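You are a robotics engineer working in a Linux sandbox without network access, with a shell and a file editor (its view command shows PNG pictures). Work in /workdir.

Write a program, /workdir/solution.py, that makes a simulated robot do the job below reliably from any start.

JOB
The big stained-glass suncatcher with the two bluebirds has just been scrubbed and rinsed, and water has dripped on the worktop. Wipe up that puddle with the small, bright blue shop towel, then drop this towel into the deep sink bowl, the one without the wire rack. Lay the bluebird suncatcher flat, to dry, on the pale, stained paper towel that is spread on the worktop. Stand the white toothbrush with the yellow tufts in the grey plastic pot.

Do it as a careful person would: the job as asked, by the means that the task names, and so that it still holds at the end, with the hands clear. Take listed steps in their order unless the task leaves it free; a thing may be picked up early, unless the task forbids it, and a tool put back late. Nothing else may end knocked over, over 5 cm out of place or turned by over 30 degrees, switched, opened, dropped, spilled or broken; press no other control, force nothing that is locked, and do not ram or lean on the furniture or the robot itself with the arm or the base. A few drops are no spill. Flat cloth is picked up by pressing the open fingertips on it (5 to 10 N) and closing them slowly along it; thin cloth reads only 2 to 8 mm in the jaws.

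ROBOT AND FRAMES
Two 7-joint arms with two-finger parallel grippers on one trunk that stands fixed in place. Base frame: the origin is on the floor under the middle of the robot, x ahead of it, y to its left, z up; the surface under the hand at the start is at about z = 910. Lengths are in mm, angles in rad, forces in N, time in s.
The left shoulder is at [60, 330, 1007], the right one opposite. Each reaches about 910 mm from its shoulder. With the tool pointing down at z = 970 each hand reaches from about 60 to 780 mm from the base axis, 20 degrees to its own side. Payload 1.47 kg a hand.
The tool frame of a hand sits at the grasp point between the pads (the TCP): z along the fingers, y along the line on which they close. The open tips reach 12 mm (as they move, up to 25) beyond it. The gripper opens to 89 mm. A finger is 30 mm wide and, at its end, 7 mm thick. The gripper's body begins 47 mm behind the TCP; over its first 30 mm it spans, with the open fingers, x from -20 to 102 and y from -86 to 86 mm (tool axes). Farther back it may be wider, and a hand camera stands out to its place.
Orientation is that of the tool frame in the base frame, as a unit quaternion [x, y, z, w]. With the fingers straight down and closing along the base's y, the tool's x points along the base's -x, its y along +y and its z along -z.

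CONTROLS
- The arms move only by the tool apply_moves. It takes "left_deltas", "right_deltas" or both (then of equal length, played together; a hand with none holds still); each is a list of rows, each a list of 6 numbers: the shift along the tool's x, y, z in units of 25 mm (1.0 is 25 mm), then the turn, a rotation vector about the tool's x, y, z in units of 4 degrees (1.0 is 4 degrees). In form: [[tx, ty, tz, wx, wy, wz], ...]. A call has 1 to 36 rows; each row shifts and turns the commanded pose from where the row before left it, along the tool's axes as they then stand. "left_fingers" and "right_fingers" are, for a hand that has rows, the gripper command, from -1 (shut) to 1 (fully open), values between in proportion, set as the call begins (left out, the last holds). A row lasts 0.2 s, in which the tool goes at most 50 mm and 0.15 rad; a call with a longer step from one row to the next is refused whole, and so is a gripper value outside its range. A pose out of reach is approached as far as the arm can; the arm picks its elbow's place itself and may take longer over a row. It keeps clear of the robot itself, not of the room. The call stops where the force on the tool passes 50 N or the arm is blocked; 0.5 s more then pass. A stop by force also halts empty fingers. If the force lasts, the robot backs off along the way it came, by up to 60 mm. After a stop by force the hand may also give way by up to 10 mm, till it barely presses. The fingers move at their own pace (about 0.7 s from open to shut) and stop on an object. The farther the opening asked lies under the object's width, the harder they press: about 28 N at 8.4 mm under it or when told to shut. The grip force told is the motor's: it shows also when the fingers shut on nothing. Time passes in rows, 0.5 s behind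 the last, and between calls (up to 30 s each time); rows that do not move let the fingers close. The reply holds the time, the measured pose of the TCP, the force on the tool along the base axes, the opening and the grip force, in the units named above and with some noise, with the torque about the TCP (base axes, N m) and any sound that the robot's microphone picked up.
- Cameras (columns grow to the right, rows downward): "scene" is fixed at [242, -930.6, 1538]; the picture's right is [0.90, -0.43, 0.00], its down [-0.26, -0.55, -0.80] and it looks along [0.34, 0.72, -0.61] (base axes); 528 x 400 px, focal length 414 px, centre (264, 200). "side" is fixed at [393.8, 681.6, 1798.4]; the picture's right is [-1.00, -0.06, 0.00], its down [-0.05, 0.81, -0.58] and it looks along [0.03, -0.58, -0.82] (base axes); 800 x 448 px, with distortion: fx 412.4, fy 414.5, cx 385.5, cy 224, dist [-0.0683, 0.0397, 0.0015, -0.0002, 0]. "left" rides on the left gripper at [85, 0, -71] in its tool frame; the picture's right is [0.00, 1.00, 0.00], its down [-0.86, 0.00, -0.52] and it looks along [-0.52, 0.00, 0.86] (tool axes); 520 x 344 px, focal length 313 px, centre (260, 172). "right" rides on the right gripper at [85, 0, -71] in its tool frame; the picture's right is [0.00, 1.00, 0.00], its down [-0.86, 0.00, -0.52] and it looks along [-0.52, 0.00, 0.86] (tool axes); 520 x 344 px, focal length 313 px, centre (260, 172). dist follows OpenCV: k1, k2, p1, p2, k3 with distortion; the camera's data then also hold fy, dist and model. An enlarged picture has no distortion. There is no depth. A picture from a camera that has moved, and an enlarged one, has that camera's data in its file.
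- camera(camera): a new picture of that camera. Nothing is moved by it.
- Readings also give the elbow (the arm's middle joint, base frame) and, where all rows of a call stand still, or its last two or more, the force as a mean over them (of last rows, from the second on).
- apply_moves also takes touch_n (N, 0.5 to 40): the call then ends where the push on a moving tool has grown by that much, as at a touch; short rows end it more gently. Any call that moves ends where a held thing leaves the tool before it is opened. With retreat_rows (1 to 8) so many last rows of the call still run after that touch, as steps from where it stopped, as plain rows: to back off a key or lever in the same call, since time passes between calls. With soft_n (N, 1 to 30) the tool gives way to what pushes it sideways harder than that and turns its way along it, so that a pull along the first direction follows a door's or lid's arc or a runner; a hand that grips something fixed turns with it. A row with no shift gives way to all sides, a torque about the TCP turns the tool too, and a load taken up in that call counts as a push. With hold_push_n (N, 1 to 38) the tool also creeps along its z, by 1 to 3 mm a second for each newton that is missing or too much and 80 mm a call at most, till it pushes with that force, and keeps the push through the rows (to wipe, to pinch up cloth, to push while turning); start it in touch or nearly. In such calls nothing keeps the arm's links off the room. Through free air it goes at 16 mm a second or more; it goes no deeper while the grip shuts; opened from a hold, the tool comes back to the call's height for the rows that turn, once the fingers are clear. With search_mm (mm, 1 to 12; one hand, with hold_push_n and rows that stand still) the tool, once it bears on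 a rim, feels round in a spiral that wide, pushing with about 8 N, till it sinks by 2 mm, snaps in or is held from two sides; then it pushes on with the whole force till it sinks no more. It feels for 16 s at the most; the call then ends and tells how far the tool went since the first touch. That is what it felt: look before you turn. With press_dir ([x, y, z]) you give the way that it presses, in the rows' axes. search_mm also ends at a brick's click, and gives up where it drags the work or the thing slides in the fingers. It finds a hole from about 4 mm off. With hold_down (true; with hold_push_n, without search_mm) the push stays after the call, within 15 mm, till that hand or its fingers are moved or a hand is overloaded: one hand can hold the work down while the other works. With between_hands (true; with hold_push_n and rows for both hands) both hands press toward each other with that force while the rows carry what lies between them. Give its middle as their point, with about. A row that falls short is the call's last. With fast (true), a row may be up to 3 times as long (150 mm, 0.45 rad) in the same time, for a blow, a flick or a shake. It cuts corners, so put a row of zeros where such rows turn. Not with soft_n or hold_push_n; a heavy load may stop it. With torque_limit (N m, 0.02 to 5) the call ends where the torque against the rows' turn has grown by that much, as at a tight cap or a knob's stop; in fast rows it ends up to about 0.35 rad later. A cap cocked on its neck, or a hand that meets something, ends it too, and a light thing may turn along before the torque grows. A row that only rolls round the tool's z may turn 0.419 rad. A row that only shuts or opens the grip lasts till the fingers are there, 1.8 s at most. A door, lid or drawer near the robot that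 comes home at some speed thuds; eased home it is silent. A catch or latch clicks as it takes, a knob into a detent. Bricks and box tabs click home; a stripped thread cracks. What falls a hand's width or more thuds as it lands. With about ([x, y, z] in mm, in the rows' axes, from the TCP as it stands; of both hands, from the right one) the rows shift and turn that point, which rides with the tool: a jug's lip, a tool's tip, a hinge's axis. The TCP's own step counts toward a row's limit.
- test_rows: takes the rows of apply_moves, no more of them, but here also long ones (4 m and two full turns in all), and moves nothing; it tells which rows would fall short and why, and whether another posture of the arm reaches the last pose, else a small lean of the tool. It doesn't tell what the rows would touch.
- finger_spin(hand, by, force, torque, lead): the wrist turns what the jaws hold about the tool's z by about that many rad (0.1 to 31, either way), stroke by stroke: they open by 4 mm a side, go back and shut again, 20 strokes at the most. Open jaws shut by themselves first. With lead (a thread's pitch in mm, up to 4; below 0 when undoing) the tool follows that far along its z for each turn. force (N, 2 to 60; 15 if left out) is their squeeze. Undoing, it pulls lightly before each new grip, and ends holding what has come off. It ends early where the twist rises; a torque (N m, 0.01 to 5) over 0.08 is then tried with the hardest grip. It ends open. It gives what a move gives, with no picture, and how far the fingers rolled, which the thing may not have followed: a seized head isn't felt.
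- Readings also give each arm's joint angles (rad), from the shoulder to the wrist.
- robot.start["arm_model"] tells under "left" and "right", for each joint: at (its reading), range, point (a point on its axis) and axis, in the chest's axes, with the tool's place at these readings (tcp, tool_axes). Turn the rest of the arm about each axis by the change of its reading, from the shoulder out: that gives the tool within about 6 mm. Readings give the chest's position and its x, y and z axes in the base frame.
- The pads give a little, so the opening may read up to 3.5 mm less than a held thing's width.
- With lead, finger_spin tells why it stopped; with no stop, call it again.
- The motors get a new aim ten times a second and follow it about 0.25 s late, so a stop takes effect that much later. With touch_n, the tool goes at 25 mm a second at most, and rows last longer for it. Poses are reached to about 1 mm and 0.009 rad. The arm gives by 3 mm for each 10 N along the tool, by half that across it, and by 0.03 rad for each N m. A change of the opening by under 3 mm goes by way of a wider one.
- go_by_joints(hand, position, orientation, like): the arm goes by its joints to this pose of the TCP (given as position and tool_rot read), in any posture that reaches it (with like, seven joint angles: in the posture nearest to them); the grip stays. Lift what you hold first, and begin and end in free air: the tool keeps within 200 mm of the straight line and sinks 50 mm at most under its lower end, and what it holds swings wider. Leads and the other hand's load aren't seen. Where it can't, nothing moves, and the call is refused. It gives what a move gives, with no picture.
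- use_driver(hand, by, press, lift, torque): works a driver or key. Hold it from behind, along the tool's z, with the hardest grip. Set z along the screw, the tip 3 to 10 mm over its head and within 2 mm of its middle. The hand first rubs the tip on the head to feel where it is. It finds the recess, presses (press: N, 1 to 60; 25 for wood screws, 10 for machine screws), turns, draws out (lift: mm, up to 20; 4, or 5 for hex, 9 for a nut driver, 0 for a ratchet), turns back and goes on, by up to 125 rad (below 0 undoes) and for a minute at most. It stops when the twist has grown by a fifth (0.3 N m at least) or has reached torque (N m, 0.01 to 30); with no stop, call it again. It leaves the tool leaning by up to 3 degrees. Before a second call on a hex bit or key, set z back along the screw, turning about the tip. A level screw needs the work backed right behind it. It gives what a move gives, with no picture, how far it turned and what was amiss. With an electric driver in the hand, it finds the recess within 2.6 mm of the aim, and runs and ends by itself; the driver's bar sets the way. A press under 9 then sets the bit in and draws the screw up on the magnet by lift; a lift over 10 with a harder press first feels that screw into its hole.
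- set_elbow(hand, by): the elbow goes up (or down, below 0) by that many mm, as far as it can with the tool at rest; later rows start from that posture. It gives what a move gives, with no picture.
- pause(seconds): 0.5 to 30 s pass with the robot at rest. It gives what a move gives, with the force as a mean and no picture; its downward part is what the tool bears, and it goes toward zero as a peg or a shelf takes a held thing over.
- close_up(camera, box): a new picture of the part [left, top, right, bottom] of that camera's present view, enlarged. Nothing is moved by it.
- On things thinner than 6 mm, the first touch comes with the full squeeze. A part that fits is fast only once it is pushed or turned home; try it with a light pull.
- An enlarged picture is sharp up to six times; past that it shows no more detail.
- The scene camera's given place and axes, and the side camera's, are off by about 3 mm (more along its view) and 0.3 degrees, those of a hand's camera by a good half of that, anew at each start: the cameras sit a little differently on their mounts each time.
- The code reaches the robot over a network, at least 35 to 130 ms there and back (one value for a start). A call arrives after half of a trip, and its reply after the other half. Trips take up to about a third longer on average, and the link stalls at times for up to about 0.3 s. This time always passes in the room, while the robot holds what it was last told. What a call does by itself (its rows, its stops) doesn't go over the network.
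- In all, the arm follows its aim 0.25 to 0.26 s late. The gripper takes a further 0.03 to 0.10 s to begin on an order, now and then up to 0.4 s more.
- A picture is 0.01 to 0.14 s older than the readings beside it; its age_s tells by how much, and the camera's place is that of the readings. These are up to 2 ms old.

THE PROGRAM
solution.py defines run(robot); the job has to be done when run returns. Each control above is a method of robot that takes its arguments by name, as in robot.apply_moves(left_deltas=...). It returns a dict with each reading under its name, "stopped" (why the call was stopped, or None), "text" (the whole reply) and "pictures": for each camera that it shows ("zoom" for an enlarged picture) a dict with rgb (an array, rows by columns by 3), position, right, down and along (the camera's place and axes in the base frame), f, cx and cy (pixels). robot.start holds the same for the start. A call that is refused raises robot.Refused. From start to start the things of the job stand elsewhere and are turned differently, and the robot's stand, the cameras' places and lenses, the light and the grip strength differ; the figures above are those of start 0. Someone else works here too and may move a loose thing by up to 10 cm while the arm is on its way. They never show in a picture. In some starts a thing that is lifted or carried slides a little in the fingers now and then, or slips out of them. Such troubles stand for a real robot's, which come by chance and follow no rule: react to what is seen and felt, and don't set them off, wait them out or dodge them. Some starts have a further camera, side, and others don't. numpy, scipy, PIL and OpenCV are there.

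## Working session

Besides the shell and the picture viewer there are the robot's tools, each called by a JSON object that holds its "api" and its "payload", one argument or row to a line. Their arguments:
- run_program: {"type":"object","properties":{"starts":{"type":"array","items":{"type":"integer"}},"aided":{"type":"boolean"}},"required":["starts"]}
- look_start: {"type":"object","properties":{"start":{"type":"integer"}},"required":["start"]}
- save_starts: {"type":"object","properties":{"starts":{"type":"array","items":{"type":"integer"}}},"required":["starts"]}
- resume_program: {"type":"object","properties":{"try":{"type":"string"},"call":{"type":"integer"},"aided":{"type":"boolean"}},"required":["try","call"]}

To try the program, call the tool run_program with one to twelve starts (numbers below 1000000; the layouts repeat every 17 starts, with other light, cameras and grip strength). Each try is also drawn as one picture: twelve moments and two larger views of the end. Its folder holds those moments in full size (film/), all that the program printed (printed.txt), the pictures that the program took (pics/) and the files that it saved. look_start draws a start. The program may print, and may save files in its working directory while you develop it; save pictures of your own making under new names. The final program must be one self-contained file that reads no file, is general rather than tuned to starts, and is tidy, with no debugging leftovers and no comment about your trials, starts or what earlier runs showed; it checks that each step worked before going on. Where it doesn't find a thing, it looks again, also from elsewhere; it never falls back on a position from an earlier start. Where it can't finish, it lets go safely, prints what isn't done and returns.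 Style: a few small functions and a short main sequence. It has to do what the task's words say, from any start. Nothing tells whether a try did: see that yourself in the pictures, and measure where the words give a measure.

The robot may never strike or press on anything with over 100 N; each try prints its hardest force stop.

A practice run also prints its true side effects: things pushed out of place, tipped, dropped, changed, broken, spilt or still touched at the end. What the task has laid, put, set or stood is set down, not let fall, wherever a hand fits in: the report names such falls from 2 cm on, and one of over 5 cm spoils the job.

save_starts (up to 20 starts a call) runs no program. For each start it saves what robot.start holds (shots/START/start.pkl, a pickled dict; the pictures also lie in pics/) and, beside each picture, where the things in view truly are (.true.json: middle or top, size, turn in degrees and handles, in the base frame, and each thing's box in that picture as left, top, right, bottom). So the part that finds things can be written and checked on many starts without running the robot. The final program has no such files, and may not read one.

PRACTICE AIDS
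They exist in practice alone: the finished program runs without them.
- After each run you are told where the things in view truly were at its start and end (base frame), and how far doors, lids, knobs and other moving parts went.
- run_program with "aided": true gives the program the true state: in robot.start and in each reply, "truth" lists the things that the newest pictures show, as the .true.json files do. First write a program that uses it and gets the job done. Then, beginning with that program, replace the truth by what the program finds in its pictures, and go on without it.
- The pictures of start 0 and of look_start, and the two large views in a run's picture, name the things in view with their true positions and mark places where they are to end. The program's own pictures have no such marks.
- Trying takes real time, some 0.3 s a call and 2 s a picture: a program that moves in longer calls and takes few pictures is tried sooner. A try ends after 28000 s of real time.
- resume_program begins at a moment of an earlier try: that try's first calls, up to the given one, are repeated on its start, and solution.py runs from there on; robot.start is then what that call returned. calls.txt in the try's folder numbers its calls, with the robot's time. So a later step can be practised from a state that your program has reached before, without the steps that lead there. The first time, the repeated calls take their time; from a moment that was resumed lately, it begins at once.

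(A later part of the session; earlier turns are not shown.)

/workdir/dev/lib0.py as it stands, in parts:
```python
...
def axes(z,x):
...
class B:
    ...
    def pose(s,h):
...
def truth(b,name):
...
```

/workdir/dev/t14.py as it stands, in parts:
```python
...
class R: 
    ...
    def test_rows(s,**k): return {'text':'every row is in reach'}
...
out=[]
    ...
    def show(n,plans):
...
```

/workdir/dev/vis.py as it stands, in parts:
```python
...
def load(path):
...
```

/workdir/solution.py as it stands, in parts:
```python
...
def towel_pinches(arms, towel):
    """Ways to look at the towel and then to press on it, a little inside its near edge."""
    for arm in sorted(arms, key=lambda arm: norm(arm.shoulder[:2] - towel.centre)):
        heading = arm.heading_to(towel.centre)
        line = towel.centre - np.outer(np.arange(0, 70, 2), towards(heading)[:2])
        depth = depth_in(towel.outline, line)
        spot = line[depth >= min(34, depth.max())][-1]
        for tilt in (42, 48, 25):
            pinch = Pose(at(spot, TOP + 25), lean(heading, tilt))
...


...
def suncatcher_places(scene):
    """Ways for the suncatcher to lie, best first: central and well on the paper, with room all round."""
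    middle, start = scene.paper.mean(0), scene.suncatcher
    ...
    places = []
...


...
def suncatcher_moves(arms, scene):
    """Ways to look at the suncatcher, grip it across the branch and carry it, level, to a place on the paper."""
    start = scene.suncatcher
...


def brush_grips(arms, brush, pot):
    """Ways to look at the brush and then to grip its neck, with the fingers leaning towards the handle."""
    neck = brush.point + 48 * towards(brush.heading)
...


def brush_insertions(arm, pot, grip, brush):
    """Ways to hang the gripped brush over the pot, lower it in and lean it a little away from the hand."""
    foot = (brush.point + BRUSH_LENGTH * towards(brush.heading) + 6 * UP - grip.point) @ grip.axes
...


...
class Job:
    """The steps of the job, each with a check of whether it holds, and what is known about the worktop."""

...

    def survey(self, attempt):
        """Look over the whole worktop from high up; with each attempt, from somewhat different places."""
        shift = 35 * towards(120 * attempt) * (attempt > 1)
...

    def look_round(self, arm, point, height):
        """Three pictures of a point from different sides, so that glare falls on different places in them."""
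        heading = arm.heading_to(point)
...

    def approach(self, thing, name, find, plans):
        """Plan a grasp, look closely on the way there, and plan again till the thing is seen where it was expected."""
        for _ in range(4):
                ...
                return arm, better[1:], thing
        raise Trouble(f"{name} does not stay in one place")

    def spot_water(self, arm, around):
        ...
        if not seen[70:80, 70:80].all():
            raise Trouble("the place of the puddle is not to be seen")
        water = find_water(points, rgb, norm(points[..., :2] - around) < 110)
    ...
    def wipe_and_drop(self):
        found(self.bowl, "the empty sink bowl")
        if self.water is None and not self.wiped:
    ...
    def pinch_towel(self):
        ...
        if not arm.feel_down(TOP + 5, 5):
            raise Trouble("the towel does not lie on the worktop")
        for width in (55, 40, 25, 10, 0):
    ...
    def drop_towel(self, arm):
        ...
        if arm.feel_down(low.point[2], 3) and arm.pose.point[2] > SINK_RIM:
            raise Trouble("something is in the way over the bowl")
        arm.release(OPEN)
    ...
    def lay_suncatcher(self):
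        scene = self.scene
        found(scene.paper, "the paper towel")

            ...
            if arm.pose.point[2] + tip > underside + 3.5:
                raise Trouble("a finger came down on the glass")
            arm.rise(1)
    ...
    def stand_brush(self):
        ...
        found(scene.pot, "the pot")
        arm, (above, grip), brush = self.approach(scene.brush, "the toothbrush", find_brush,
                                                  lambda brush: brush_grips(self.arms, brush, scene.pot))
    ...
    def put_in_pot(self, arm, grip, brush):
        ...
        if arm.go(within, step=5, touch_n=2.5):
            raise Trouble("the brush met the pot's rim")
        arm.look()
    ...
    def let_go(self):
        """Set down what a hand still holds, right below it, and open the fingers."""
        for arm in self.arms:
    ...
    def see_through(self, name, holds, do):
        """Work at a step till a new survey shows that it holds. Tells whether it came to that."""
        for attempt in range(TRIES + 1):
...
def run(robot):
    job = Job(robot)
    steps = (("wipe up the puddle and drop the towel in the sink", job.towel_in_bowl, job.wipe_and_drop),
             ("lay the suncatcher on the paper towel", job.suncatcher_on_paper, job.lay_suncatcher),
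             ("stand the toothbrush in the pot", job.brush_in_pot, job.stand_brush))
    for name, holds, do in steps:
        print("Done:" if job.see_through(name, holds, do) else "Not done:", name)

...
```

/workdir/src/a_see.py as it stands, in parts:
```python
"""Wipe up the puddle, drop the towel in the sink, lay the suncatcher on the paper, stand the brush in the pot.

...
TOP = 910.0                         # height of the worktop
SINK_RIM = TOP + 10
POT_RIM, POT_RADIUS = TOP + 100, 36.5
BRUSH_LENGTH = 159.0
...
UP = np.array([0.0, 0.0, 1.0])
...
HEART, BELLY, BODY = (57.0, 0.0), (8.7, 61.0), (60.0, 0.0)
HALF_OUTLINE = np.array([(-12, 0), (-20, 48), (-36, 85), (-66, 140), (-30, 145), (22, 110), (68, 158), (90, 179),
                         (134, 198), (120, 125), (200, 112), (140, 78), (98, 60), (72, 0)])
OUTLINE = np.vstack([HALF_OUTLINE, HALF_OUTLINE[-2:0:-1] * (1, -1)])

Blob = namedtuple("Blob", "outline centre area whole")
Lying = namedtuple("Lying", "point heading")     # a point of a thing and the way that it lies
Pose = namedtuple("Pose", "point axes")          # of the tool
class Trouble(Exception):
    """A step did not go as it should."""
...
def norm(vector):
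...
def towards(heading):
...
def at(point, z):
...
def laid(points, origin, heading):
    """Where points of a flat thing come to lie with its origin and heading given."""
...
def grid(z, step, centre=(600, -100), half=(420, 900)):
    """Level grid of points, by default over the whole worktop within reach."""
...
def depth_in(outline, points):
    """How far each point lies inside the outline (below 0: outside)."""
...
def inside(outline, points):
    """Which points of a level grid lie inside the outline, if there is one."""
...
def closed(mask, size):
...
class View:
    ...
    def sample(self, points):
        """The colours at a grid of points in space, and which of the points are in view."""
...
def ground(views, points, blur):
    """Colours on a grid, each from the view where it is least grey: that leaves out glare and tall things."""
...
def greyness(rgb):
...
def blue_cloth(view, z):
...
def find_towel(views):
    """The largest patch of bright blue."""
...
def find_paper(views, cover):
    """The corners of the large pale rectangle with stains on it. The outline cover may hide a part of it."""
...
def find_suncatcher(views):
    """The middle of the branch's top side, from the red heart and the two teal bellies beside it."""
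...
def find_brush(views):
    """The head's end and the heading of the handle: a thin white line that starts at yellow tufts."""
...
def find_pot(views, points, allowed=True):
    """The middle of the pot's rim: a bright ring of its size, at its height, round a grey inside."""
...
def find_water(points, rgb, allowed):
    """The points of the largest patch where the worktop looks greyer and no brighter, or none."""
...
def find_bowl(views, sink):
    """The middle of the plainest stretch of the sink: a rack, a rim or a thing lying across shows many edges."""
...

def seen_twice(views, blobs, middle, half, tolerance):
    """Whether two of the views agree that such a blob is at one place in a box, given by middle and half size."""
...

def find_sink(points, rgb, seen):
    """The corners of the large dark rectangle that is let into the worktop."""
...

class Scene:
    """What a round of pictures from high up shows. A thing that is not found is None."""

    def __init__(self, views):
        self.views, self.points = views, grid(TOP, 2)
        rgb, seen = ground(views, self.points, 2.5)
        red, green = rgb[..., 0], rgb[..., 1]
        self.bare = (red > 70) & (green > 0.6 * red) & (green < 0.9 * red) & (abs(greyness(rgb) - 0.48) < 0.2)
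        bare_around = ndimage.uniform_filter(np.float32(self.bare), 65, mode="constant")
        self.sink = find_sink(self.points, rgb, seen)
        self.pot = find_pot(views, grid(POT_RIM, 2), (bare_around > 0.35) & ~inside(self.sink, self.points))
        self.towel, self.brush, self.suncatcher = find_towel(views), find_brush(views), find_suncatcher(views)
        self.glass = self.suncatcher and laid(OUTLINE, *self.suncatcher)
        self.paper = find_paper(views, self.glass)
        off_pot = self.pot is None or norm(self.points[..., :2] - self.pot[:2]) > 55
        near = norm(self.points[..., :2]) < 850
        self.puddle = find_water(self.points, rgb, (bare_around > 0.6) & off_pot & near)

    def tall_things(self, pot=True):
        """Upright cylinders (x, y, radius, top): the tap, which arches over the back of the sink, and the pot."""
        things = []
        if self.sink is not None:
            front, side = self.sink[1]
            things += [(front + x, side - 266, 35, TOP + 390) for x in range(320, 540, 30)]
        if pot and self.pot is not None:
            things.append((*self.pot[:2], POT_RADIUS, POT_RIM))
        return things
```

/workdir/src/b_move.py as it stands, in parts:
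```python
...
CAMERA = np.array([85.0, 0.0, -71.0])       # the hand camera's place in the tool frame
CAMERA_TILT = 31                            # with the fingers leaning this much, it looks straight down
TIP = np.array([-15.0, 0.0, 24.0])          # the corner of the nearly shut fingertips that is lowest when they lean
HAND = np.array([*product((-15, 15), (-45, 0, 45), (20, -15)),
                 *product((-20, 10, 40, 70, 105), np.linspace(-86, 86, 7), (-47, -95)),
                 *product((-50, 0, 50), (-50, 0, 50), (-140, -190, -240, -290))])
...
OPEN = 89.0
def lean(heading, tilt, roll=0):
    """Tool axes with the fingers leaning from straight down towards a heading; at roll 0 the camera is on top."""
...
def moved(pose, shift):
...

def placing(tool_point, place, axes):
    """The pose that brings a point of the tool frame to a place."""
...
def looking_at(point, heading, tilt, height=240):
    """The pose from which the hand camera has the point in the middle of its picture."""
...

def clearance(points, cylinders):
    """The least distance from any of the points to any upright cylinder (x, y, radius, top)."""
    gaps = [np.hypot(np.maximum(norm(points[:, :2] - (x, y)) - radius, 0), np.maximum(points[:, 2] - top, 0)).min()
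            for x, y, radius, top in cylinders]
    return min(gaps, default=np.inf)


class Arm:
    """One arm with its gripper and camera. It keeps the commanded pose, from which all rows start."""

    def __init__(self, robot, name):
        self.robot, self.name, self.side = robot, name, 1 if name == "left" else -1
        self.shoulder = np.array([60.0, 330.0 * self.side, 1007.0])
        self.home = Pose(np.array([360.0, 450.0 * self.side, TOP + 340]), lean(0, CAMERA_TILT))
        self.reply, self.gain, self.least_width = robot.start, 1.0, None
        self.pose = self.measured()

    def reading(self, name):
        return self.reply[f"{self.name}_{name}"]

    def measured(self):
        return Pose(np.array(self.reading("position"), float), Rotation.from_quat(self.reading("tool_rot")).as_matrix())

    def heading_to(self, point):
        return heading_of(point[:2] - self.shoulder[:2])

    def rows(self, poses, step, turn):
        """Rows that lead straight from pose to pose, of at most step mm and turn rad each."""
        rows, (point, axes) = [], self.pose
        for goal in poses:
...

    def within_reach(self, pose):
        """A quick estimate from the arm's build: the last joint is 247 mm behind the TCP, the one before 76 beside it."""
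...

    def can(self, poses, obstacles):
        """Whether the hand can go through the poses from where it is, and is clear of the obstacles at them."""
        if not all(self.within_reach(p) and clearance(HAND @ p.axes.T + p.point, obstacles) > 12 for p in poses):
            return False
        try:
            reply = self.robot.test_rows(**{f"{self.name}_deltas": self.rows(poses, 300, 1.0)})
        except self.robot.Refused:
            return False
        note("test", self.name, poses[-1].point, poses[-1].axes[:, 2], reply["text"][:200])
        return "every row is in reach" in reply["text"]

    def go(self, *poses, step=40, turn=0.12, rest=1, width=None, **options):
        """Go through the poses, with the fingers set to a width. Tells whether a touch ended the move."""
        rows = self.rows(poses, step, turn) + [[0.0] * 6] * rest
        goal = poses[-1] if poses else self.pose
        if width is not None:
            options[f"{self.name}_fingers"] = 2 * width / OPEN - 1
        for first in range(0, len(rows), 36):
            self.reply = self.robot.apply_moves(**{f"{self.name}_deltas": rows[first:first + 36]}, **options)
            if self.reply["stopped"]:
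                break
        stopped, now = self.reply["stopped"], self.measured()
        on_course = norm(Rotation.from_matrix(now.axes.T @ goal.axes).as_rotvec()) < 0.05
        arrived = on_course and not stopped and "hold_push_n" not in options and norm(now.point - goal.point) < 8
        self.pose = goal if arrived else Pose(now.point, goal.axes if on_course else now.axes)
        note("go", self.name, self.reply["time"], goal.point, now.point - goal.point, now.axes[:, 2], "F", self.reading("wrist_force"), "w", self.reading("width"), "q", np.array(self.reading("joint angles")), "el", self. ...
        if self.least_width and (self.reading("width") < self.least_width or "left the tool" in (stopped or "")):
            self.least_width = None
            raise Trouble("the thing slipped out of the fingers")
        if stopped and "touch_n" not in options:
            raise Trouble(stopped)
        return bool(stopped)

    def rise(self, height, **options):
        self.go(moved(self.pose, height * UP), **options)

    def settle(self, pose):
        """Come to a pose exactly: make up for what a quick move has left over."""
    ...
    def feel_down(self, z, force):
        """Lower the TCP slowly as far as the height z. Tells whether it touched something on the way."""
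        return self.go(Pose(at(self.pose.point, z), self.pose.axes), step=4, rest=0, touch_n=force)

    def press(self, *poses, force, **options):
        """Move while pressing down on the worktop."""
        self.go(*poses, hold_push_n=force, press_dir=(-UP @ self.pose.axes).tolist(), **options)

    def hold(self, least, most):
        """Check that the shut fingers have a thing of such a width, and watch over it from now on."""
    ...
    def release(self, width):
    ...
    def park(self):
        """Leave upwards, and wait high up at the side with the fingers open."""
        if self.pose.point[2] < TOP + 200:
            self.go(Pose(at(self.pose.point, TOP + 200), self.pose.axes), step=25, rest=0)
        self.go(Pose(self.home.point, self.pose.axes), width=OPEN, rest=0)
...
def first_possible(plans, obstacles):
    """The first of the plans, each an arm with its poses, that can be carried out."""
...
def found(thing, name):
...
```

View /workdir/view/a.png

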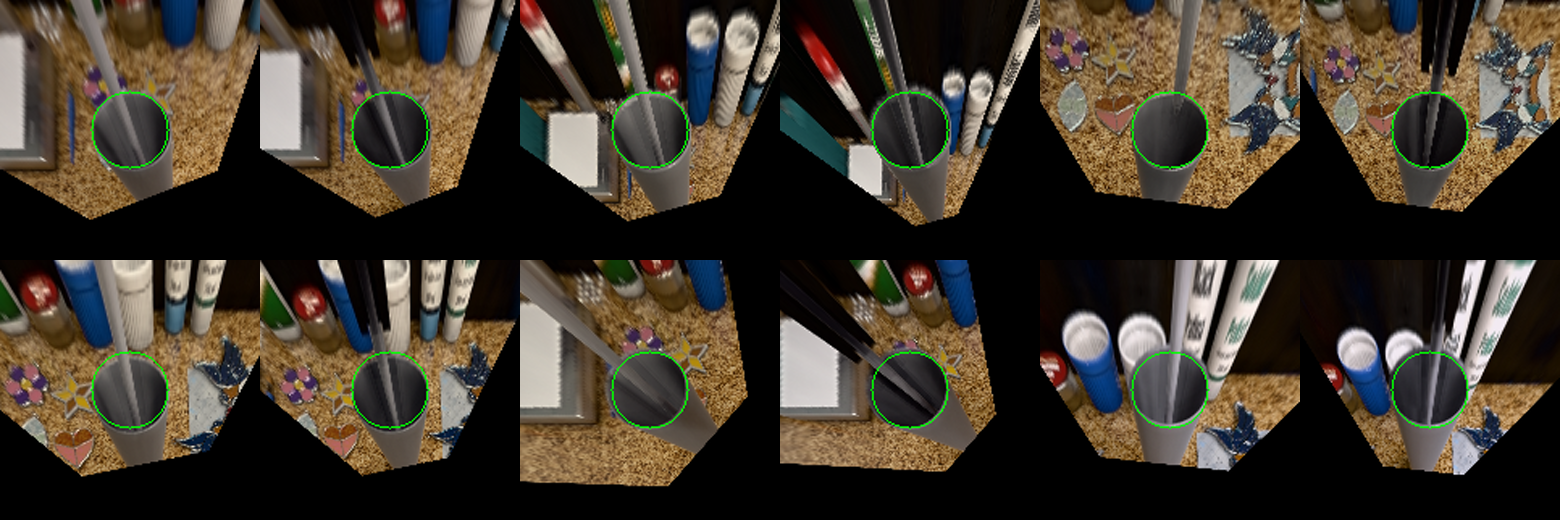

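```bash
cd /workdir && cp -r src src_v1 && python3 - <<'E'
p='src/a_see.py'; s=open(p).read()
def rep(old,new):
    global s
    assert s.count(old)==1,(s.count(old),old)
    s=s.replace(old,new)
def between(a,b): return s[s.index(a):s.index(b)]

rep('''OUTLINE = np.vstack([HALF_OUTLINE, HALF_OUTLINE[-2:0:-1] * (1, -1)])
''','''OUTLINE = np.vstack([HALF_OUTLINE, HALF_OUTLINE[-2:0:-1] * (1, -1)])
GLASS_WEIGHT = 4.3                  # N
BRUSH_OUTLINE = np.array([(0, -12), (BRUSH_LENGTH, -6), (BRUSH_LENGTH, 6), (0, 12)])    # seen from the head's end
''')
rep(between('def seen_twice(','def find_sink('),'''def towel_down_in(views, bowl):
    """Whether two of the views agree that the towel is at one place deep down in the bowl."""
    points = np.vstack([grid(z, 12, bowl[:2], (170, 120)) for z in SINK_RIM - np.arange(100, 240, 12)])
    votes = np.zeros(points.shape[:2], int)
    for view in views:
        shadows = view.eye + (points - view.eye) * (SINK_RIM - view.eye[2]) / (points[..., 2:] - view.eye[2])
        votes += sum(norm(shadows[..., :2] - blob.centre) < 18 for blob in blue_cloth(view, SINK_RIM)) > 0
    return votes.max() >= 2


def handle_in(views, pot):
    """Whether most of the views that show the pot's opening have a white streak in it."""
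    points = grid(POT_RIM, 1, pot[:2], 45)
    opening = norm(points - pot) < POT_RADIUS - 10
    streaks = [cv2.morphologyEx(rgb.min(-1), cv2.MORPH_TOPHAT, np.ones((15, 15)))[opening]
               for rgb, seen in (view.sample(points) for view in views) if seen[opening].all()]
    return bool(streaks) and np.median(np.percentile(streaks, 93, axis=1)) > 32


''')
rep(s[s.index('class Scene:'):],'''class Scene:
    """What a round of pictures from high up shows. A thing that is not found is None."""

    def __init__(self, views):
        self.views, self.points = views, grid(TOP, 2)
        rgb, seen = ground(views, self.points, 2.5)
        red, green = rgb[..., 0], rgb[..., 1]
        self.bare = (red > 70) & (green > 0.6 * red) & (green < 0.9 * red) & (abs(greyness(rgb) - 0.48) < 0.2)
        bare_around = ndimage.uniform_filter(np.float32(self.bare), 65, mode="constant")
        self.sink = find_sink(self.points, rgb, seen)
        self.pot = find_pot(views, grid(POT_RIM, 2), (bare_around > 0.35) & ~inside(self.sink, self.points))
        self.towel, self.brush, self.suncatcher = find_towel(views), find_brush(views), find_suncatcher(views)
        self.glass = self.suncatcher and laid(OUTLINE, *self.suncatcher)
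        self.paper = find_paper(views, self.glass)
        self.puddle = self.water_in(self.points, rgb, (bare_around > 0.6) & (norm(self.points[..., :2]) < 850))

    def flat_things(self):
        """The outlines of what lies on the worktop or is let into it, but for the towel."""
        brush = self.brush and laid(BRUSH_OUTLINE, *self.brush)
        return [outline for outline in (self.sink, self.paper, self.glass, brush) if outline is not None]

    def room_at(self, points):
        """How far the nearest of these points is from the flat things."""
        return min((-depth_in(outline, points).max() for outline in self.flat_things()), default=np.inf)

    def water_in(self, points, rgb, allowed):
        """Water on a grid of the worktop's colours. The blurred edges of pale things look like it and are left out."""
        for outline in self.flat_things():
            allowed = allowed & ~ndimage.maximum_filter(inside(outline, points), 13)
        if self.pot is not None:
            allowed = allowed & (norm(points[..., :2] - self.pot[:2]) > POT_RADIUS + 20)
        return find_water(points, rgb, allowed)

    def tap(self):
        """The tap's post and its arch over the back of the sink, as upright cylinders (x, y, radius, bottom, top)."""
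        if self.sink is None:
            return []
        front, side = self.sink[1]
        return [(front + x, side - 266, 35, TOP + (170 if x < 500 else 0), TOP + 390) for x in range(320, 540, 30)]

    def tall_things(self):
        return self.tap() + ([] if self.pot is None else [(*self.pot[:2], POT_RADIUS, TOP, POT_RIM)])
''')
open(p,'w').write(s)

p='src/b_move.py'; s=open(p).read()
rep(between('def clearance(','class Arm:'),'''def clearance(points, cylinders):
    """The least distance from any of the points to any upright cylinder (x, y, radius, bottom, top)."""
    gaps = [np.hypot(np.maximum(norm(points[:, :2] - (x, y)) - radius, 0),
                     points[:, 2] - np.clip(points[:, 2], bottom, top)).min()
            for x, y, radius, bottom, top in cylinders]
    return min(gaps, default=np.inf)


def turn_between(start, end):
    return Rotation.from_matrix(start.axes.T @ end.axes).as_rotvec()


def path(poses, step, turn):
    """Poses on the straight ways from each of the given ones to the next, at most step mm and turn rad apart."""
    way = [poses[0]]
    for start, end in zip(poses, poses[1:]):
        shift, spin = end.point - start.point, turn_between(start, end)
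        count = int(np.ceil(max(norm(shift) / step, norm(spin) / turn, 1e-6)))
        way += [Pose(start.point + share * shift, start.axes @ Rotation.from_rotvec(share * spin).as_matrix())
                for share in np.arange(1, count + 1) / count]
    return way


def rows_along(way):
    return [np.append((end.point - start.point) @ start.axes / 25, np.degrees(turn_between(start, end)) / 4).tolist()
            for start, end in zip(way, way[1:])]


''')
rep(between('    def rows(self','    def within_reach'),'')
rep(between('    def can(self','    def rise(self'),'''    def can(self, poses, obstacles):
        """Whether the hand can go through the poses from where it is, clear of the obstacles."""
        if not all(self.within_reach(pose) for pose in poses):
            return False
        swept = np.vstack([HAND @ pose.axes.T + pose.point for pose in path([self.pose, *poses], 40, 0.3)[1:]])
        if clearance(swept, obstacles) < 12:
            return False
        try:
            reply = self.robot.test_rows(**{f"{self.name}_deltas": rows_along(path([self.pose, *poses], 300, 1.0))})
        except self.robot.Refused:
            return False
        note("test", self.name, poses[-1].point, poses[-1].axes[:, 2], reply["text"][:300])
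        return "every row is in reach" in reply["text"]

    def go(self, *poses, step=40, turn=0.12, rest=1, width=None, **options):
        """Go through the poses, with the fingers set to a width. Tells whether a touch ended the move."""
        way = path([self.pose, *poses], step, turn)
        rows, goal = rows_along(way) + [[0.0] * 6] * rest, way[-1]
        if width is not None:
            options[f"{self.name}_fingers"] = 2 * width / OPEN - 1
        for first in range(0, len(rows), 36):
            self.reply = self.robot.apply_moves(**{f"{self.name}_deltas": rows[first:first + 36]}, **options)
            if self.reply["stopped"]:
                break
        stopped, now = self.reply["stopped"], self.measured()
        on_course = norm(turn_between(now, goal)) < 0.05
        arrived = on_course and not stopped and "hold_push_n" not in options and norm(now.point - goal.point) < 8
        self.pose = goal if arrived else Pose(now.point, goal.axes if on_course else now.axes)
        note_go(self, goal, now)
        if self.least_width and (self.reading("width") < self.least_width or "left the tool" in (stopped or "")):
            self.least_width = None
            raise Trouble("the thing slipped out of the fingers")
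        if stopped and "touch_n" not in options:
            raise Trouble(stopped)
        return bool(stopped)

''')
rep('''        self.go(*poses, hold_push_n=force, press_dir=(-UP @ self.pose.axes).tolist(), **options)
''','''        return self.go(*poses, hold_push_n=force, press_dir=(-UP @ self.pose.axes).tolist(), **options)
''')
rep('''    def heading_to(self, point):''','''    def tips_height(self):
        """How far the shut fingertips are above the worktop."""
        return (self.pose.point + self.pose.axes @ TIP)[2] - TOP

    def heading_to(self, point):''')
open(p,'w').write(s)
E
cat > src/c_job.py <<'E'


# ---------------------------------------------------------------- plans

def towel_pinches(arms, towel):
    """Ways to look at the towel and then to press on it, a little inside its near edge."""
    for arm in sorted(arms, key=lambda arm: norm(arm.shoulder[:2] - towel.centre)):
        heading = arm.heading_to(towel.centre)
        line = towel.centre - np.outer(np.arange(0, 70, 2), towards(heading)[:2])
        depth = depth_in(towel.outline, line)
        spot = line[depth >= min(34, depth.max())][-1]
        for tilt in (42, 48, 25):
            pinch = Pose(at(spot, TOP + 25), lean(heading, tilt))
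            yield arm, [looking_at(at(towel.centre, TOP), heading, tilt + 6), moved(pinch, 45 * UP), pinch]


def wiping_strokes(arm, scene, water):
    """Ways to wipe: strokes side by side over the water and a little beyond, clear of the things around it."""
    middle, ways = water.mean(0), []
    for heading in (0, -30, 30, -60, 60, -90, 90):
        along, across = laid(water - middle, np.zeros(2), -heading).T
        half = max(np.ptp(across) / 2 - 10, 0)
        lanes = (across.min() + across.max()) / 2 + np.linspace(-half, half, 1 + int(np.ceil(half / 10)))
        ends = laid([(u, v) for v in lanes for u in (along.min() - 8, along.max() + 35)], middle, heading)
        room = scene.room_at(np.linspace(ends[::2], ends[1::2], 20).reshape(-1, 2))
        if room > 10:
            ways.append((min(room, 24), [placing(TIP, at(end, TOP + 2), lean(heading, 25)) for end in ends]))
    for _, ends in sorted(ways, key=lambda pair: -pair[0]):
        yield arm, [moved(ends[0], 140 * UP), *ends]


def suncatcher_places(scene):
    """Ways for the suncatcher to lie, best first: central and well on the paper, with room all round."""
    middle, start = scene.paper.mean(0), scene.suncatcher
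    on_paper = inside(scene.paper, scene.points)
    free = scene.bare | ndimage.maximum_filter(on_paper | inside(scene.glass, scene.points), 13)
    room = 2 * ndimage.distance_transform_edt(closed(free, 3) & ~inside(scene.sink, scene.points))
    mesh = grid(0, 8, BODY, 200)
    body = mesh[inside(OUTLINE, mesh)][:, :2]

    def clear_by(*lyings):
        points = np.vstack([laid(body, *lying) for lying in lyings])
        return clearance(np.column_stack([points, np.full(len(points), TOP)]), scene.tall_things())

    places = []
    for turn, dx, dy in product(range(-180, 180, 15), range(-36, 37, 12), range(-36, 37, 12)):
        place = Lying(laid(np.negative(BODY), middle + (dx, dy), start.heading + turn), start.heading + turn)
        cells = np.transpose((laid(body, *place) - scene.points[0, 0, :2]) / 2)
        gap = min(ndimage.map_coordinates(room, cells, order=0).min(), clear_by(place))
        share = ndimage.map_coordinates(on_paper, cells, order=0).mean()
        if gap > 6:
            places.append((share - np.hypot(dx, dy) / 400 - abs(turn) / 1800 - max(30 - gap, 0) / 60, place))
    for _, place in sorted(places, key=lambda pair: -pair[0])[:150]:
        if clear_by(*carried(start, place, 16)[3:]) > 10:
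            yield place


def carried(start, end, steps):
    """How a flat thing lies on its way. It is turned only once it has left its place, which may be over the sink."""
    return [Lying(start.point[:2] + share * (end.point[:2] - start.point[:2]),
                  start.heading + max(4 * share - 1, 0) / 3 * (end.heading - start.heading))
            for share in np.linspace(0, 1, steps + 1)]


def suncatcher_moves(arms, scene):
    """Ways to look at the suncatcher, grip it across the branch and carry it, level, to a place on the paper."""
    start = scene.suncatcher
    for place, tilt, arm, side in product(list(suncatcher_places(scene)), (12, 25, 35), arms, (-90, 90)):
        way = [Pose(at(laid((2, 0), *lying), TOP + 55), lean(lying.heading + side, tilt))
               for lying in carried(start, place, 4)]
        look = looking_at(start.point, start.heading + side, CAMERA_TILT)
        yield arm, [look, way[0], moved(way[0], -30 * UP), *way, moved(way[-1], -30 * UP)]


def brush_grips(arms, brush, pot):
    """Ways to look at the brush and then to grip its neck, with the fingers leaning towards the handle."""
    neck = brush.point + 48 * towards(brush.heading)
    arms = sorted(arms, key=lambda arm: norm(arm.shoulder - pot))
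    for tilt, arm in product((40, 30), arms):
        grip = placing(TIP, neck, lean(brush.heading, tilt))
        if any(arm.within_reach(poses[-1]) for _, poses in brush_insertions(arm, pot, grip, brush)):
            look = looking_at(neck + 20 * towards(brush.heading), brush.heading, tilt)
            yield arm, [look, moved(grip, 30 * UP), grip]


def brush_insertions(arm, pot, grip, brush):
    """Ways to hang the gripped brush over the pot, lower it in and lean it a little away from the hand."""
    foot = (brush.point + BRUSH_LENGTH * towards(brush.heading) + 6 * UP - grip.point) @ grip.axes
    tilt = 90 - np.degrees(np.arccos(-grip.axes[2, 2]))
    for turn in (0, -30, 30, -60, 60, -90, 90):
        heading = arm.heading_to(pot) + turn
        upright, leaning = lean(heading, tilt, 180), lean(heading, tilt - 10, 180)
        yield arm, [placing(foot, pot + 50 * UP, upright), placing(foot, pot - 45 * UP, upright),
                    placing(foot, at(pot + 6 * towards(heading), TOP + 22), leaning)]


# ---------------------------------------------------------------- the job

class Job:
    """The steps of the job, each with a check of whether it holds, and what is known about the worktop."""

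    def __init__(self, robot):
        self.arms, self.refused = [Arm(robot, "right"), Arm(robot, "left")], robot.Refused
        self.scene, self.bowl, self.spill, self.dry = Scene([]), None, None, False

    def nearest_arm(self, point):
        return min(self.arms, key=lambda arm: norm(arm.shoulder[:2] - point[:2]))

    def other_arm(self, arm):
        return self.arms[arm is self.arms[0]]

    def survey(self, attempt=0):
        """Look over the whole worktop from high up; with each attempt, from somewhat different places."""
        shift = 35 * towards(120 * attempt) * min(attempt, 1)
        views = []
        for arm in self.arms:
            arm.park()
        for arm in self.arms:
            for x, y, tilt in ((330, 430, 31), (330, 150, 31), (440, 50, 42),
                               (470, 150, 55), (440, 320, 42), (470, 450, 55)):
                views.append(arm.look(placing(CAMERA, shift + (x, y * arm.side, TOP + 480), lean(0, tilt))))
            arm.go(arm.home)
        self.scene = Scene(views)
        note_scene(self.scene)

    def look_round(self, arm, point):
        """Three pictures of a point from different sides, so that glare falls on different places in them."""
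        poses = [looking_at(point, arm.heading_to(point) + turn, tilt, 310)
                 for tilt, turn in ((52, -25), (52, 25), (36, 0), (20, 0), (62, 0))]
        views = [arm.look(pose) for pose in islice((p for p in poses if arm.can([p], self.scene.tall_things())), 3)]
        arm.go(arm.home)
        return views

    def shows(self, check, place):
        """Whether the survey, or else a closer look round the place, passes a check."""
        return place is not None and (check(self.scene.views, place)
                                      or check(self.look_round(self.nearest_arm(place), place), place))

    def approach(self, thing, name, find, plans):
        """Plan a grasp, look closely on the way there, and plan again till the thing is seen where it was expected."""
        for _ in range(4):
            arm, poses = first_possible(plans(found(thing, name)), self.scene.tall_things())
            other = self.other_arm(arm)
            if norm(other.pose.point - other.home.point) > 20:
                other.park()
            thing = found(find([arm.look(poses[0])]), name)
            note("CLOSE", name, thing[1:] if isinstance(thing, Blob) else thing)
            chosen, better = first_possible(plans(thing), self.scene.tall_things())
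            if chosen is arm and norm(better[1].point - poses[1].point) < 20:
                return arm, better[1:], thing
        raise Trouble(f"{name} does not stay in one place")

    def wipe_and_drop(self):
        self.bowl = found(find_bowl(self.scene.views, self.scene.sink), "the empty sink bowl")
        spill = found(self.scene.puddle, "the puddle").mean(0) if self.spill is None else self.spill
        water = self.spot_water(self.nearest_arm(spill), spill)
        if self.spill is None:
            self.spill = found(water, "the puddle").mean(0)
        arm = self.pinch_towel()
        for _ in range(3):
            if water is not None:
                self.wipe(arm, water)
                water = self.spot_water(self.other_arm(arm), self.spill)
        self.dry = water is None
        self.drop_towel(arm)

    def towel_in_bowl(self):
        return self.shows(towel_down_in, self.bowl)

    def spot_water(self, arm, around):
        """Where there is water near a place, if anywhere. The towel may have shifted the brush that lies near."""
        views, points = self.look_round(arm, at(around, TOP)), grid(TOP, 2, around, 150)
        rgb, seen = ground(views, points, 2.5)
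        if not seen[60:90, 60:90].all():
            raise Trouble("the place of the puddle is not to be seen")
        self.scene.brush = find_brush(views) or self.scene.brush
        water = self.scene.water_in(points, rgb, norm(points[..., :2] - around) < 100)
        note("WATER", None if water is None else (water.min(0), water.max(0), len(water) * 4), self.scene.brush)
        return water

    def pinch_towel(self):
        arm, (above, pinch), _ = self.approach(self.scene.towel, "the towel", find_towel,
                                               lambda towel: towel_pinches(self.arms, towel))
        arm.go(above, width=70, rest=2)
        if not arm.feel_down(TOP + 5, 5):
            raise Trouble("the towel does not lie on the worktop")
        for width in (55, 40, 25, 10, 0):
            arm.press(force=7, width=width, rest=3)
        arm.hold(0.8, 25)
        back = -towards(arm.heading_to(pinch.point))
        arm.go(moved(arm.pose, 40 * UP + 10 * back), moved(arm.pose, 130 * UP + 60 * back), step=15)
        return arm

    def wipe(self, arm, water):
        """Go over the water twice, and then hold the towel aside. A stroke is left out where something is under it."""
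        _, (above, *ends) = first_possible(wiping_strokes(arm, self.scene, water), self.scene.tall_things())
        arm.go(above, step=25)
        for start, end in 2 * list(zip(ends[::2], ends[1::2])):
            arm.go(moved(arm.pose, (TOP + 70 - arm.pose.point[2]) * UP), moved(start, 40 * UP), moved(start, 12 * UP), step=20)
            if arm.feel_down(TOP + 10, 4) and arm.tips_height() < 6:
                arm.press(Pose(at(end.point, arm.pose.point[2]), end.axes), force=6, step=5, touch_n=12)
        arm.go(moved(arm.pose, 260 * UP), Pose(at(self.spill + (0, 230 * arm.side), TOP + 290), arm.pose.axes), step=25)

    def drop_towel(self, arm):
        ways = [Pose(at(self.bowl - 25 * towards(heading), SINK_RIM - 55), lean(heading, tilt))
                for tilt in (10, 25, 35) for heading in (0, arm.heading_to(self.bowl))]
        _, (above, low) = first_possible(((arm, [moved(way, 240 * UP), way]) for way in ways), self.scene.tall_things())
        arm.go(above, step=25)
        arm.go(moved(low, 100 * UP), step=15)
        if arm.feel_down(low.point[2], 3) and arm.pose.point[2] > SINK_RIM:
            raise Trouble("something is in the way over the bowl")
        arm.release(OPEN)
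        arm.go(above, step=20)

    def lay_suncatcher(self):
        found(self.scene.paper, "the paper towel")

        def plans(lying):
            self.scene.suncatcher = lying
            return suncatcher_moves(self.arms, self.scene)

        arm, (above, _, _, *way, _), lying = self.approach(self.scene.suncatcher, "the suncatcher", find_suncatcher, plans)
        self.lift_suncatcher(arm, above, lying)
        arm.go(*[Pose(at(pose.point, arm.pose.point[2]), pose.axes) for pose in way], step=12, turn=0.06)
        if not arm.feel_down(TOP + 10, 6):
            raise Trouble("the worktop is not felt under the suncatcher")
        arm.release(48)
        arm.rise(30, step=6)

    def lift_suncatcher(self, arm, above, lying):
        """Grip the branch, lift it a little, and feel whether the weight hangs where it should."""
        on_sink = self.scene.sink is not None and depth_in(self.scene.sink, [lying.point])[0] > 0
        underside = SINK_RIM - TOP if on_sink else 0
        arm.go(moved(above, 15 * UP), width=49, rest=2)
        arm.settle(above)
        if arm.feel_down(arm.pose.point[2] - arm.tips_height() + underside - 9, 3):
            if arm.tips_height() > underside + 3.5:
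                raise Trouble("a finger came down on the glass")
            arm.rise(1)
        arm.go(width=0, rest=5)
        arm.hold(24, 43)
        arm.rise(25, step=5, rest=3)
        hanging = arm.pose.point + 1000 * np.cross(arm.reading("torque"), UP) / GLASS_WEIGHT
        note("HANG", hanging[:2] - laid(BODY, *lying), arm.reading("torque"))
        if norm(hanging[:2] - laid(BODY, *lying)) > 1000:
            raise Trouble("the suncatcher is not held by the middle of its branch")

    def suncatcher_on_paper(self):
        scene = self.scene
        if scene.suncatcher is None or scene.paper is None:
            return False
        return depth_in(scene.paper, [laid(BODY, *scene.suncatcher)])[0] > 62

    def stand_brush(self):
        pot = found(self.scene.pot, "the pot")
        arm, (above, grip), brush = self.approach(self.scene.brush, "the toothbrush", find_brush,
                                                  lambda brush: brush_grips(self.arms, brush, pot))
        arm.go(moved(above, 15 * UP), width=36, rest=2)
        arm.settle(moved(grip, 20 * UP))
        arm.feel_down(grip.point[2] - 8, 3)
        arm.rise(2.5)
        arm.go(width=0, rest=5)
        arm.hold(2.5, 16)
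        grip = arm.measured()
        arm.rise(30, step=8, rest=0)
        arm.rise(150, step=25)
        try:
            self.put_in_pot(arm, grip, brush)
        except Trouble:
            if arm.least_width:     # take it back, to be laid down where it was
                arm.go(Pose(at(arm.pose.point, TOP + 270), arm.pose.axes), step=15)
                arm.go(moved(grip, 220 * UP), moved(grip, 30 * UP), step=25, turn=0.09)
            raise

    def put_in_pot(self, arm, grip, brush):
        scene = self.scene
        looks = [looking_at(scene.pot + 60 * towards(heading + 90), heading, tilt, 230)
                 for tilt in (40, 55) for heading in (brush.heading, arm.heading_to(scene.pot))]
        _, (look,) = first_possible(((arm, [look]) for look in looks), scene.tall_things())
        pot = found(find_pot([arm.look(look)], grid(POT_RIM, 1.5, scene.pot[:2], 160)), "the pot")
        note("POT", pot)
        _, (above, within, low) = first_possible(brush_insertions(arm, pot, grip, brush), scene.tap())
        arm.go(above, step=25, turn=0.09)
        arm.settle(moved(above, -15 * UP))
        if arm.go(within, step=5, touch_n=2.5):
            raise Trouble("the brush met the pot's rim")
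        self.look_into(arm, pot)
        arm.go(low, step=8, turn=0.04, touch_n=2.5)
        if not (arm.feel_down(low.point[2] - 30, 2) and handle_in([self.look_into(arm, pot)], pot)):
            raise Trouble("the brush does not stand on the bottom of the pot")
        arm.release(32)
        arm.go(moved(arm.pose, -75 * arm.pose.axes[:, 2]), step=12)

    def look_into(self, arm, pot):
        """A picture of the pot, which has to be still at its place."""
        view = arm.look()
        if norm(found(find_pot([view], grid(POT_RIM, 1.5, pot[:2], 120)), "the pot") - pot) > 15:
            raise Trouble("the pot is no longer at its place")
        return view

    def brush_in_pot(self):
        return self.shows(handle_in, self.scene.pot)

    def let_go(self):
        """Set down what a hand still holds, right below it, and open the fingers."""
        for arm in self.arms:
            if arm.least_width:
                arm.feel_down(TOP + 10, 3)
            if arm.least_width or arm.tips_height() < 25:
                arm.release(min(arm.reading("width") + 25, OPEN))

    def safely(self, action, *arguments):
        """Do something; if it goes wrong, say so and let go."""
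        try:
            return action(*arguments)
        except (Trouble, self.refused) as trouble:
            print(f"{action.__name__}: {trouble}")
            note("TROUBLE", trouble)
            if action != self.let_go:
                self.safely(self.let_go)
            return None

    def see_through(self, do, holds):
        """Work at a step till a new survey shows that it holds. Tells whether it came to that."""
        for attempt in range(6):
            self.safely(do)
            self.safely(self.survey, attempt)
            if self.safely(holds):
                return True
        return False


def run(robot):
    job = Job(robot)
    job.safely(job.survey)
    dropped = job.see_through(job.wipe_and_drop, job.towel_in_bowl)
    laid_out = job.see_through(job.lay_suncatcher, job.suncatcher_on_paper)
    stood = job.see_through(job.stand_brush, job.brush_in_pot)
    for name, done in (("wipe up the puddle", job.dry), ("drop the towel into the sink", dropped),
                       ("lay the suncatcher on the paper towel", laid_out), ("stand the toothbrush in the pot", stood)):
        print("Done:" if done else "Not done:", name)
E
cat > src/z_dbg.py <<'E'


np.set_printoptions(precision=2, suppress=True, linewidth=400)
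LOG = open("log.txt", "w")
def note(*a):
    LOG.write(" ".join(str(x) for x in a).replace("\n", " ") + "\n"); LOG.flush()
LAST = {}
def note_truth(reply):
    for t in reply.get("truth") or []:
        name = t.get("name", "?")
        if any(k in name for k in ("towel", "bluebird", "brush")) and "drawer" not in name and "middle" in t:
            now = (np.array(t["middle"], float), t.get("turn", t.get("turned", 0)) or 0)
            if name not in LAST or norm(now[0] - LAST[name][0]) > 3 or abs(now[1] - LAST[name][1]) > 3:
                note("   truth", name, now[0], now[1]); LAST[name] = now
def note_go(arm, goal, now):
    note("go", arm.name, arm.reply["time"], goal.point, now.point - goal.point, now.axes[:, 2], "F", arm.reading("wrist_force"), "w", arm.reading("width"), "q", np.array(arm.reading("joint angles")), "el", arm.reading("elbow"), arm.reply["stopped"] or "")
    note_truth(arm.reply)
def note_scene(s):
    note("SCENE pot", s.pot, "brush", s.brush and (s.brush.point, s.brush.heading), "sun", s.suncatcher and (s.suncatcher.point, round(s.suncatcher.heading, 1)), "paper", s.paper is not None and s.paper.mean(0), "towel", s.towel and (s.towel.centre, round(s.towel.area)), "puddle", s.puddle is not None and (s.puddle.mean(0), len(s.puddle) * 4))
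E
cat > build.sh <<'E'
#!/bin/bash
# build.sh [experiment file]: solution.py with logging
cd /workdir; cat src/a_see.py src/b_move.py src/c_job.py src/z_dbg.py $1 > solution.py
E
./build.sh; python3 -c "
import pickle,glob
T=pickle.load(open(sorted(glob.glob('runs/010_*/truth.pkl'))[0],'rb')); print(type(T)); print(str(T)[:1500])"; cat dev/t14.py
```

```text
<class 'dict'>
{'shop towel': {'name': 'shop towel', 'centre': [861.0, -64.0, 919.0], 'corners': [[934.0, -127.0, 937.0], [931.0, 10.0, 925.0], [791.0, 14.0, 916.0], [796.0, -148.0, 922.0]], 'top_z': 937.0, 'own_corners': [[791.0, 14.0, 916.0], [796.0, -148.0, 922.0], [934.0, -127.0, 937.0], [931.0, 10.0, 925.0]], 'lies_open': 0.82}, 'deep sink bowl_top': {'name': 'deep sink bowl', 'top': [525.0, -410.0, 692.0], 'size': [233.0, 348.0], 'yaw': -90.0}, 'bluebird suncatcher': {'name': 'bluebird suncatcher', 'centre': [663.0, -282.0, 923.0], 'size': [391.0, 262.0, 5.0], 'yaw': -88.0, 'tilt': 0, 'foot_top_z': [920.0, 925.0]}, 'stained paper towel': {'name': 'stained paper towel', 'centre': [635.0, 45.0, 911.0], 'corners': [[777.0, -65.0, 912.0], [771.0, 162.0, 911.0], [493.0, 155.0, 910.0], [499.0, -72.0, 911.0]], 'top_z': 912.0, 'own_corners': [[493.0, 155.0, 910.0], [499.0, -72.0, 911.0], [777.0, -65.0, 912.0], [771.0, 162.0, 911.0]], 'lies_open': 1.0}, 'yellow tufted toothbrush': {'name': 'yellow tufted toothbrush', 'centre': [346.0, 140.0, 916.0], 'size': [12.0, 18.0, 159.0], 'yaw': -91.0, 'tilt': 89, 'foot_top_z': [909.0, 922.0]}, 'brush pot_top': {'name': 'brush pot', 'top': [373.0, 447.0, 914.0], 'size': [39.0, 39.0], 'yaw': 73.0}, 'brush pot': {'name': 'brush pot', 'centre': [373.0, 447.0, 960.0], 'size': [74.0, 72.0, 100.0], 'yaw': 73.0, 'tilt': 0, 'foot_top_z': [910.0, 1010.0]}, 'towel unit drawer': {'name': 'towel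 unit drawer', 'centre': [464.0, 30.0, 788.0], 'handles': [[217.0, 30.0,
from ev import *
import os; os.chdir('/tmp'); sys.path.insert(0,'/workdir')
import solution as S; os.chdir('/workdir')
import lib0
print(np.abs(S.lean(20,35,180)-lib0.lean(20,35,180)).max(), np.abs(S.lean(-70,15)-lib0.lean(-70,15)).max())
class R: 
    start=pickle.load(open('shots/0/start.pkl','rb'))
    def test_rows(s,**k): return {'text':'every row is in reach'}
arms=[S.Arm(R(),'right'),S.Arm(R(),'left')]
out=[]
for d,T,V in data():
    o=(np.array(T['bluebird suncatcher']['centre'])-[663,-282,923])[:2]
    s=S.Scene([V[n] for n in SV+['sun_top','pot','start_left','start_right']]); t=time.time()
    print(d[-2:],o,'pot',s.pot,'puddle',s.puddle.min(0)-o,s.puddle.max(0)-o,'sink',s.sink[1]-o)
    ob=s.tall_things()
    def show(n,plans):
        try: a,p=S.first_possible(plans,ob); print('   ',n,a.name,p[-1].point,'head',round(S.heading_of(p[-1].axes[:,2])),'tilt',round(np.degrees(np.arccos(-p[-1].axes[2,2]))),round(time.time()-t,1)); return a,p
        except S.Trouble as e: print('   ',n,'FAIL')
    a,p=show('towel',S.towel_pinches(arms,s.towel)); show('wipe',S.wiping_strokes(a,s.puddle,35))
    a,p=show('sun',S.suncatcher_moves(arms,s)); show('brush',S.brush_grips(arms,s.brush,s.pot))
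    turn=S.heading_of(p[-1].axes[:,2])-S.heading_of(p[1].axes[:,2]); h=s.suncatcher.heading+turn
    im=np.uint8(np.dstack([s.bare]*3)*120); 
    im[inside(s.sink,s.points)]+=np.uint8([100,0,0]); im[inside(laid(OUTLINE,p[-1].point,h),s.points)]+=np.uint8([0,0,100]); im[inside(s.paper,s.points)]+=np.uint8([0,100,0]); im[norm(s.points[...,:2]-s.pot[:2])<36]=255
    out.append(im[::-1,::-1][:,100:650].copy())
tile(out,'view/a.png',4,400)
```

```bash
cd /workdir && python3 - <<'E'
p='src/c_job.py'; s=open(p).read()
def rep(old,new):
    global s
    assert s.count(old)==1,(s.count(old),old)
    s=s.replace(old,new)
rep("(along.min() - 8, along.max() + 35)","(along.min() - 16, along.max() + 32)")
rep('''        for start, end in 2 * list(zip(ends[::2], ends[1::2])):
            arm.go(moved(arm.pose, (TOP + 70 - arm.pose.point[2]) * UP), moved(start, 40 * UP), moved(start, 12 * UP), step=20)
            if arm.feel_down(TOP + 10, 4) and arm.tips_height() < 6:
                arm.press(Pose(at(end.point, arm.pose.point[2]), end.axes), force=6, step=5, touch_n=12)
''','''        for share, (start, end) in product((0.8, 1), zip(ends[::2], ends[1::2])):
            arm.go(level(arm.pose, TOP + 70), level(start, TOP + 70), moved(start, 12 * UP), step=20)
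            if arm.feel_down(TOP + 10, 4) and arm.tips_height() < 6:
                arm.press(moved(arm.pose, share * (end.point - start.point)), force=6, step=5, touch_n=12)
''')
rep("arm.go(*[Pose(at(pose.point, arm.pose.point[2]), pose.axes) for pose in way], step=12, turn=0.06)","arm.go(*[level(pose, arm.pose.point[2]) for pose in way], step=12, turn=0.06)")
rep("arm.go(Pose(at(arm.pose.point, TOP + 270), arm.pose.axes), step=15)","arm.go(level(arm.pose, TOP + 270), step=15)")
open(p,'w').write(s)
p='src/b_move.py'; s=open(p).read()
rep('''def placing(''','''def level(pose, z):
    return Pose(at(pose.point, z), pose.axes)


def placing(''')
rep("self.go(Pose(at(self.pose.point, z), self.pose.axes), step=4","self.go(level(self.pose, z), step=4")
rep("self.go(Pose(at(self.pose.point, TOP + 200), self.pose.axes), step=25","self.go(level(self.pose, TOP + 200), step=25")
open(p,'w').write(s)
p='src/z_dbg.py'; s=open(p).read()
rep('''    for t in reply.get("truth") or []:''','''    T = reply.get("truth") or []
    for t in (T.values() if isinstance(T, dict) else T):''')
rep('"middle" in t','"centre" in t'); rep('''(np.array(t["middle"], float), t.get("turn", t.get("turned", 0)) or 0)''','''(np.array(t["centre"], float), t.get("yaw", 0) or 0, t.get("tilt"))''')
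rep("now[0], now[1]);","*now);")
open(p,'w').write(s)
p='dev/t14.py'; s=open(p).read()
rep("S.wiping_strokes(a,s.puddle,35)","S.wiping_strokes(a,s,s.puddle)")
rep("a,p=show('towel'","S.Scene([]); a,p=show('towel'")
rep("arms=[S.Arm(R(),'right'),S.Arm(R(),'left')]","arms=[S.Arm(R(),'right'),S.Arm(R(),'left')]\nfor a in arms: a.pose=a.home")
open(p,'w').write(s)
E
./build.sh; python3 dev/t14.py 2>&1 | cut -c1-150
```

```text
1.1102230246251565e-16 2.7755575615628914e-16
17 [0. 0.] pot [ 372.  446. 1010.] puddle [320. -38.] [394.  34.] sink [ 264. -206.]
    towel right [829.57 -79.83 935.  ] head 18 tilt 42 0.1
    wipe right [429.45  24.   940.09] head 0 tilt 25 0.1
    sun right [614.02 -13.11 935.  ] head 2 tilt 12 1.2
    brush left [350.95 101.3  938.03] head 90 tilt 40 1.2
18 [ 50. -50.] pot [ 414.  424. 1010.] puddle [324. -32.] [390.  30.] sink [ 266. -206.]
    towel right [ 879.58 -128.04  935.  ] head 14 tilt 42 0.1
    wipe right [475.45 -30.   940.09] head 0 tilt 25 0.1
    sun right [665.06 -64.12 935.  ] head 2 tilt 12 1.3
    brush left [402.31  54.59 938.03] head 90 tilt 40 1.3
19 [0. 0.] pot [ 424.  192. 1010.] puddle [324. -38.] [394.  30.] sink [ 264. -206.]
    towel right [827.01 -78.55 935.  ] head 18 tilt 42 0.1
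    wipe right [429.45  20.   940.09] head 0 tilt 25 0.1
    sun right [611.05 -13.33 935.  ] head 2 tilt 12 1.2
    brush left [349.62 102.4  938.03] head 90 tilt 40 1.2
20 [0. 0.] pot [ 562.  300. 1010.] puddle [326. -34.] [394.  34.] sink [ 262. -204.]
    towel right [829.46 -78.23 935.  ] head 18 tilt 42 0.1
    wipe right [429.45  24.   940.09] head 0 tilt 25 0.1
    sun right [613.47 -12.11 935.  ] head 2 tilt 12 1.2
    brush left [349.75 102.28 938.03] head 90 tilt 40 1.2
22 [0. 0.] pot [ 488.  218. 1010.] puddle [320. -38.] [392.  32.] sink [ 264. -206.]
    towel right [830.22 -78.89 935.  ] head 18 tilt 42 0.1
    wipe right [427.45  22.   940.09] head 0 tilt 25 0.1
    sun right [679.97   5.62 935.  ] head 47 tilt 12 1.2
    brush left [349.09  99.87 938.03] head 90 tilt 40 1.2
24 [ 0. 50.] pot [ 252.  406. 1010.] puddle [322. -34.] [390.  30.] sink [ 264. -206.]
    towel left [829.72  -1.8  935.  ] head -23 tilt 42 0.1
    wipe left [425.45  70.   940.09] head 0 tilt 25 0.1
    sun right [614.12  37.52 935.  ] head 2 tilt 12 1.2
    brush left [351.41 152.56 938.03] head 90 tilt 40 1.2
26 [  0. -50.] pot [ 734.  286. 1010.] puddle [326. -32.] [390.  30.] sink [ 266. -206.]
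    towel right [ 833.06 -126.93  935.  ] head 15 tilt 42 0.1
    wipe right [425.45 -30.   940.09] head 0 tilt 25 0.1
    sun right [614.48 -63.12 935.  ] head 2 tilt 12 1.3
    brush left [347.95  54.7  938.03] head 90 tilt 40 1.3
27 [  0. -50.] pot [ 734.  300. 1010.] puddle [324. -34.] [394.  32.] sink [ 266. -206.]
    towel right [ 829.76 -128.07  935.  ] head 15 tilt 42 0.1
    wipe right [429.45 -28.   940.09] head 0 tilt 25 0.1
    sun right [615.08 -62.6  935.  ] head 2 tilt 12 1.2
    brush left [350.1   51.09 938.03] head 90 tilt 40 1.2
28 [50.  0.] pot [ 680.  260. 1010.] puddle [320. -34.] [394.  32.] sink [ 264. -206.]
    towel right [877.71 -78.69 935.  ] head 17 tilt 48 0.1
    wipe right [479.45  22.   940.09] head 0 tilt 25 0.1
    sun right [664.21 -12.93 935.  ] head 2 tilt 12 1.2
    brush left [401.5  102.72 938.03] head 90 tilt 40 1.2
30 [  0. -50.] pot [ 570.  170. 1010.] puddle [322. -30.] [392.  34.] sink [ 262. -206.]
    towel right [ 830.39 -129.06  935.  ] head 15 tilt 42 0.1
    wipe right [427.45 -26.   940.09] head 0 tilt 25 0.1
    sun right [613.9  -62.57 935.  ] head 2 tilt 12 1.2
    brush left [349.43  51.66 938.03] head 90 tilt 40 1.2
31 [ 50. 150.] pot [ 494.  414. 1010.] puddle [326. -34.] [388.  26.] sink [ 264. -208.]
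    towel left [880.61  86.62 935.  ] head -17 tilt 48 0.1
    wipe left [473.45 166.   940.09] head 0 tilt 25 0.1
    sun left [663.16 137.45 935.  ] head 2 tilt 25 1.2
    brush left [401.17 255.25 938.03] head 90 tilt 40 1.2
33 [  50. -250.] pot [ 460.  124. 1010.] puddle [324. -34.] [390.  30.] sink [ 264. -204.]
    towel right [ 877.15 -315.    935.  ] head 1 tilt 42 0.1
    wipe right [ 475.45 -230.    940.09] head 0 tilt 25 0.1
    sun right [ 663.82 -262.02  935.  ] head 2 tilt 12 1.2
    brush right [ 400.36 -147.31  938.03] head 90 tilt 40 1.2
```

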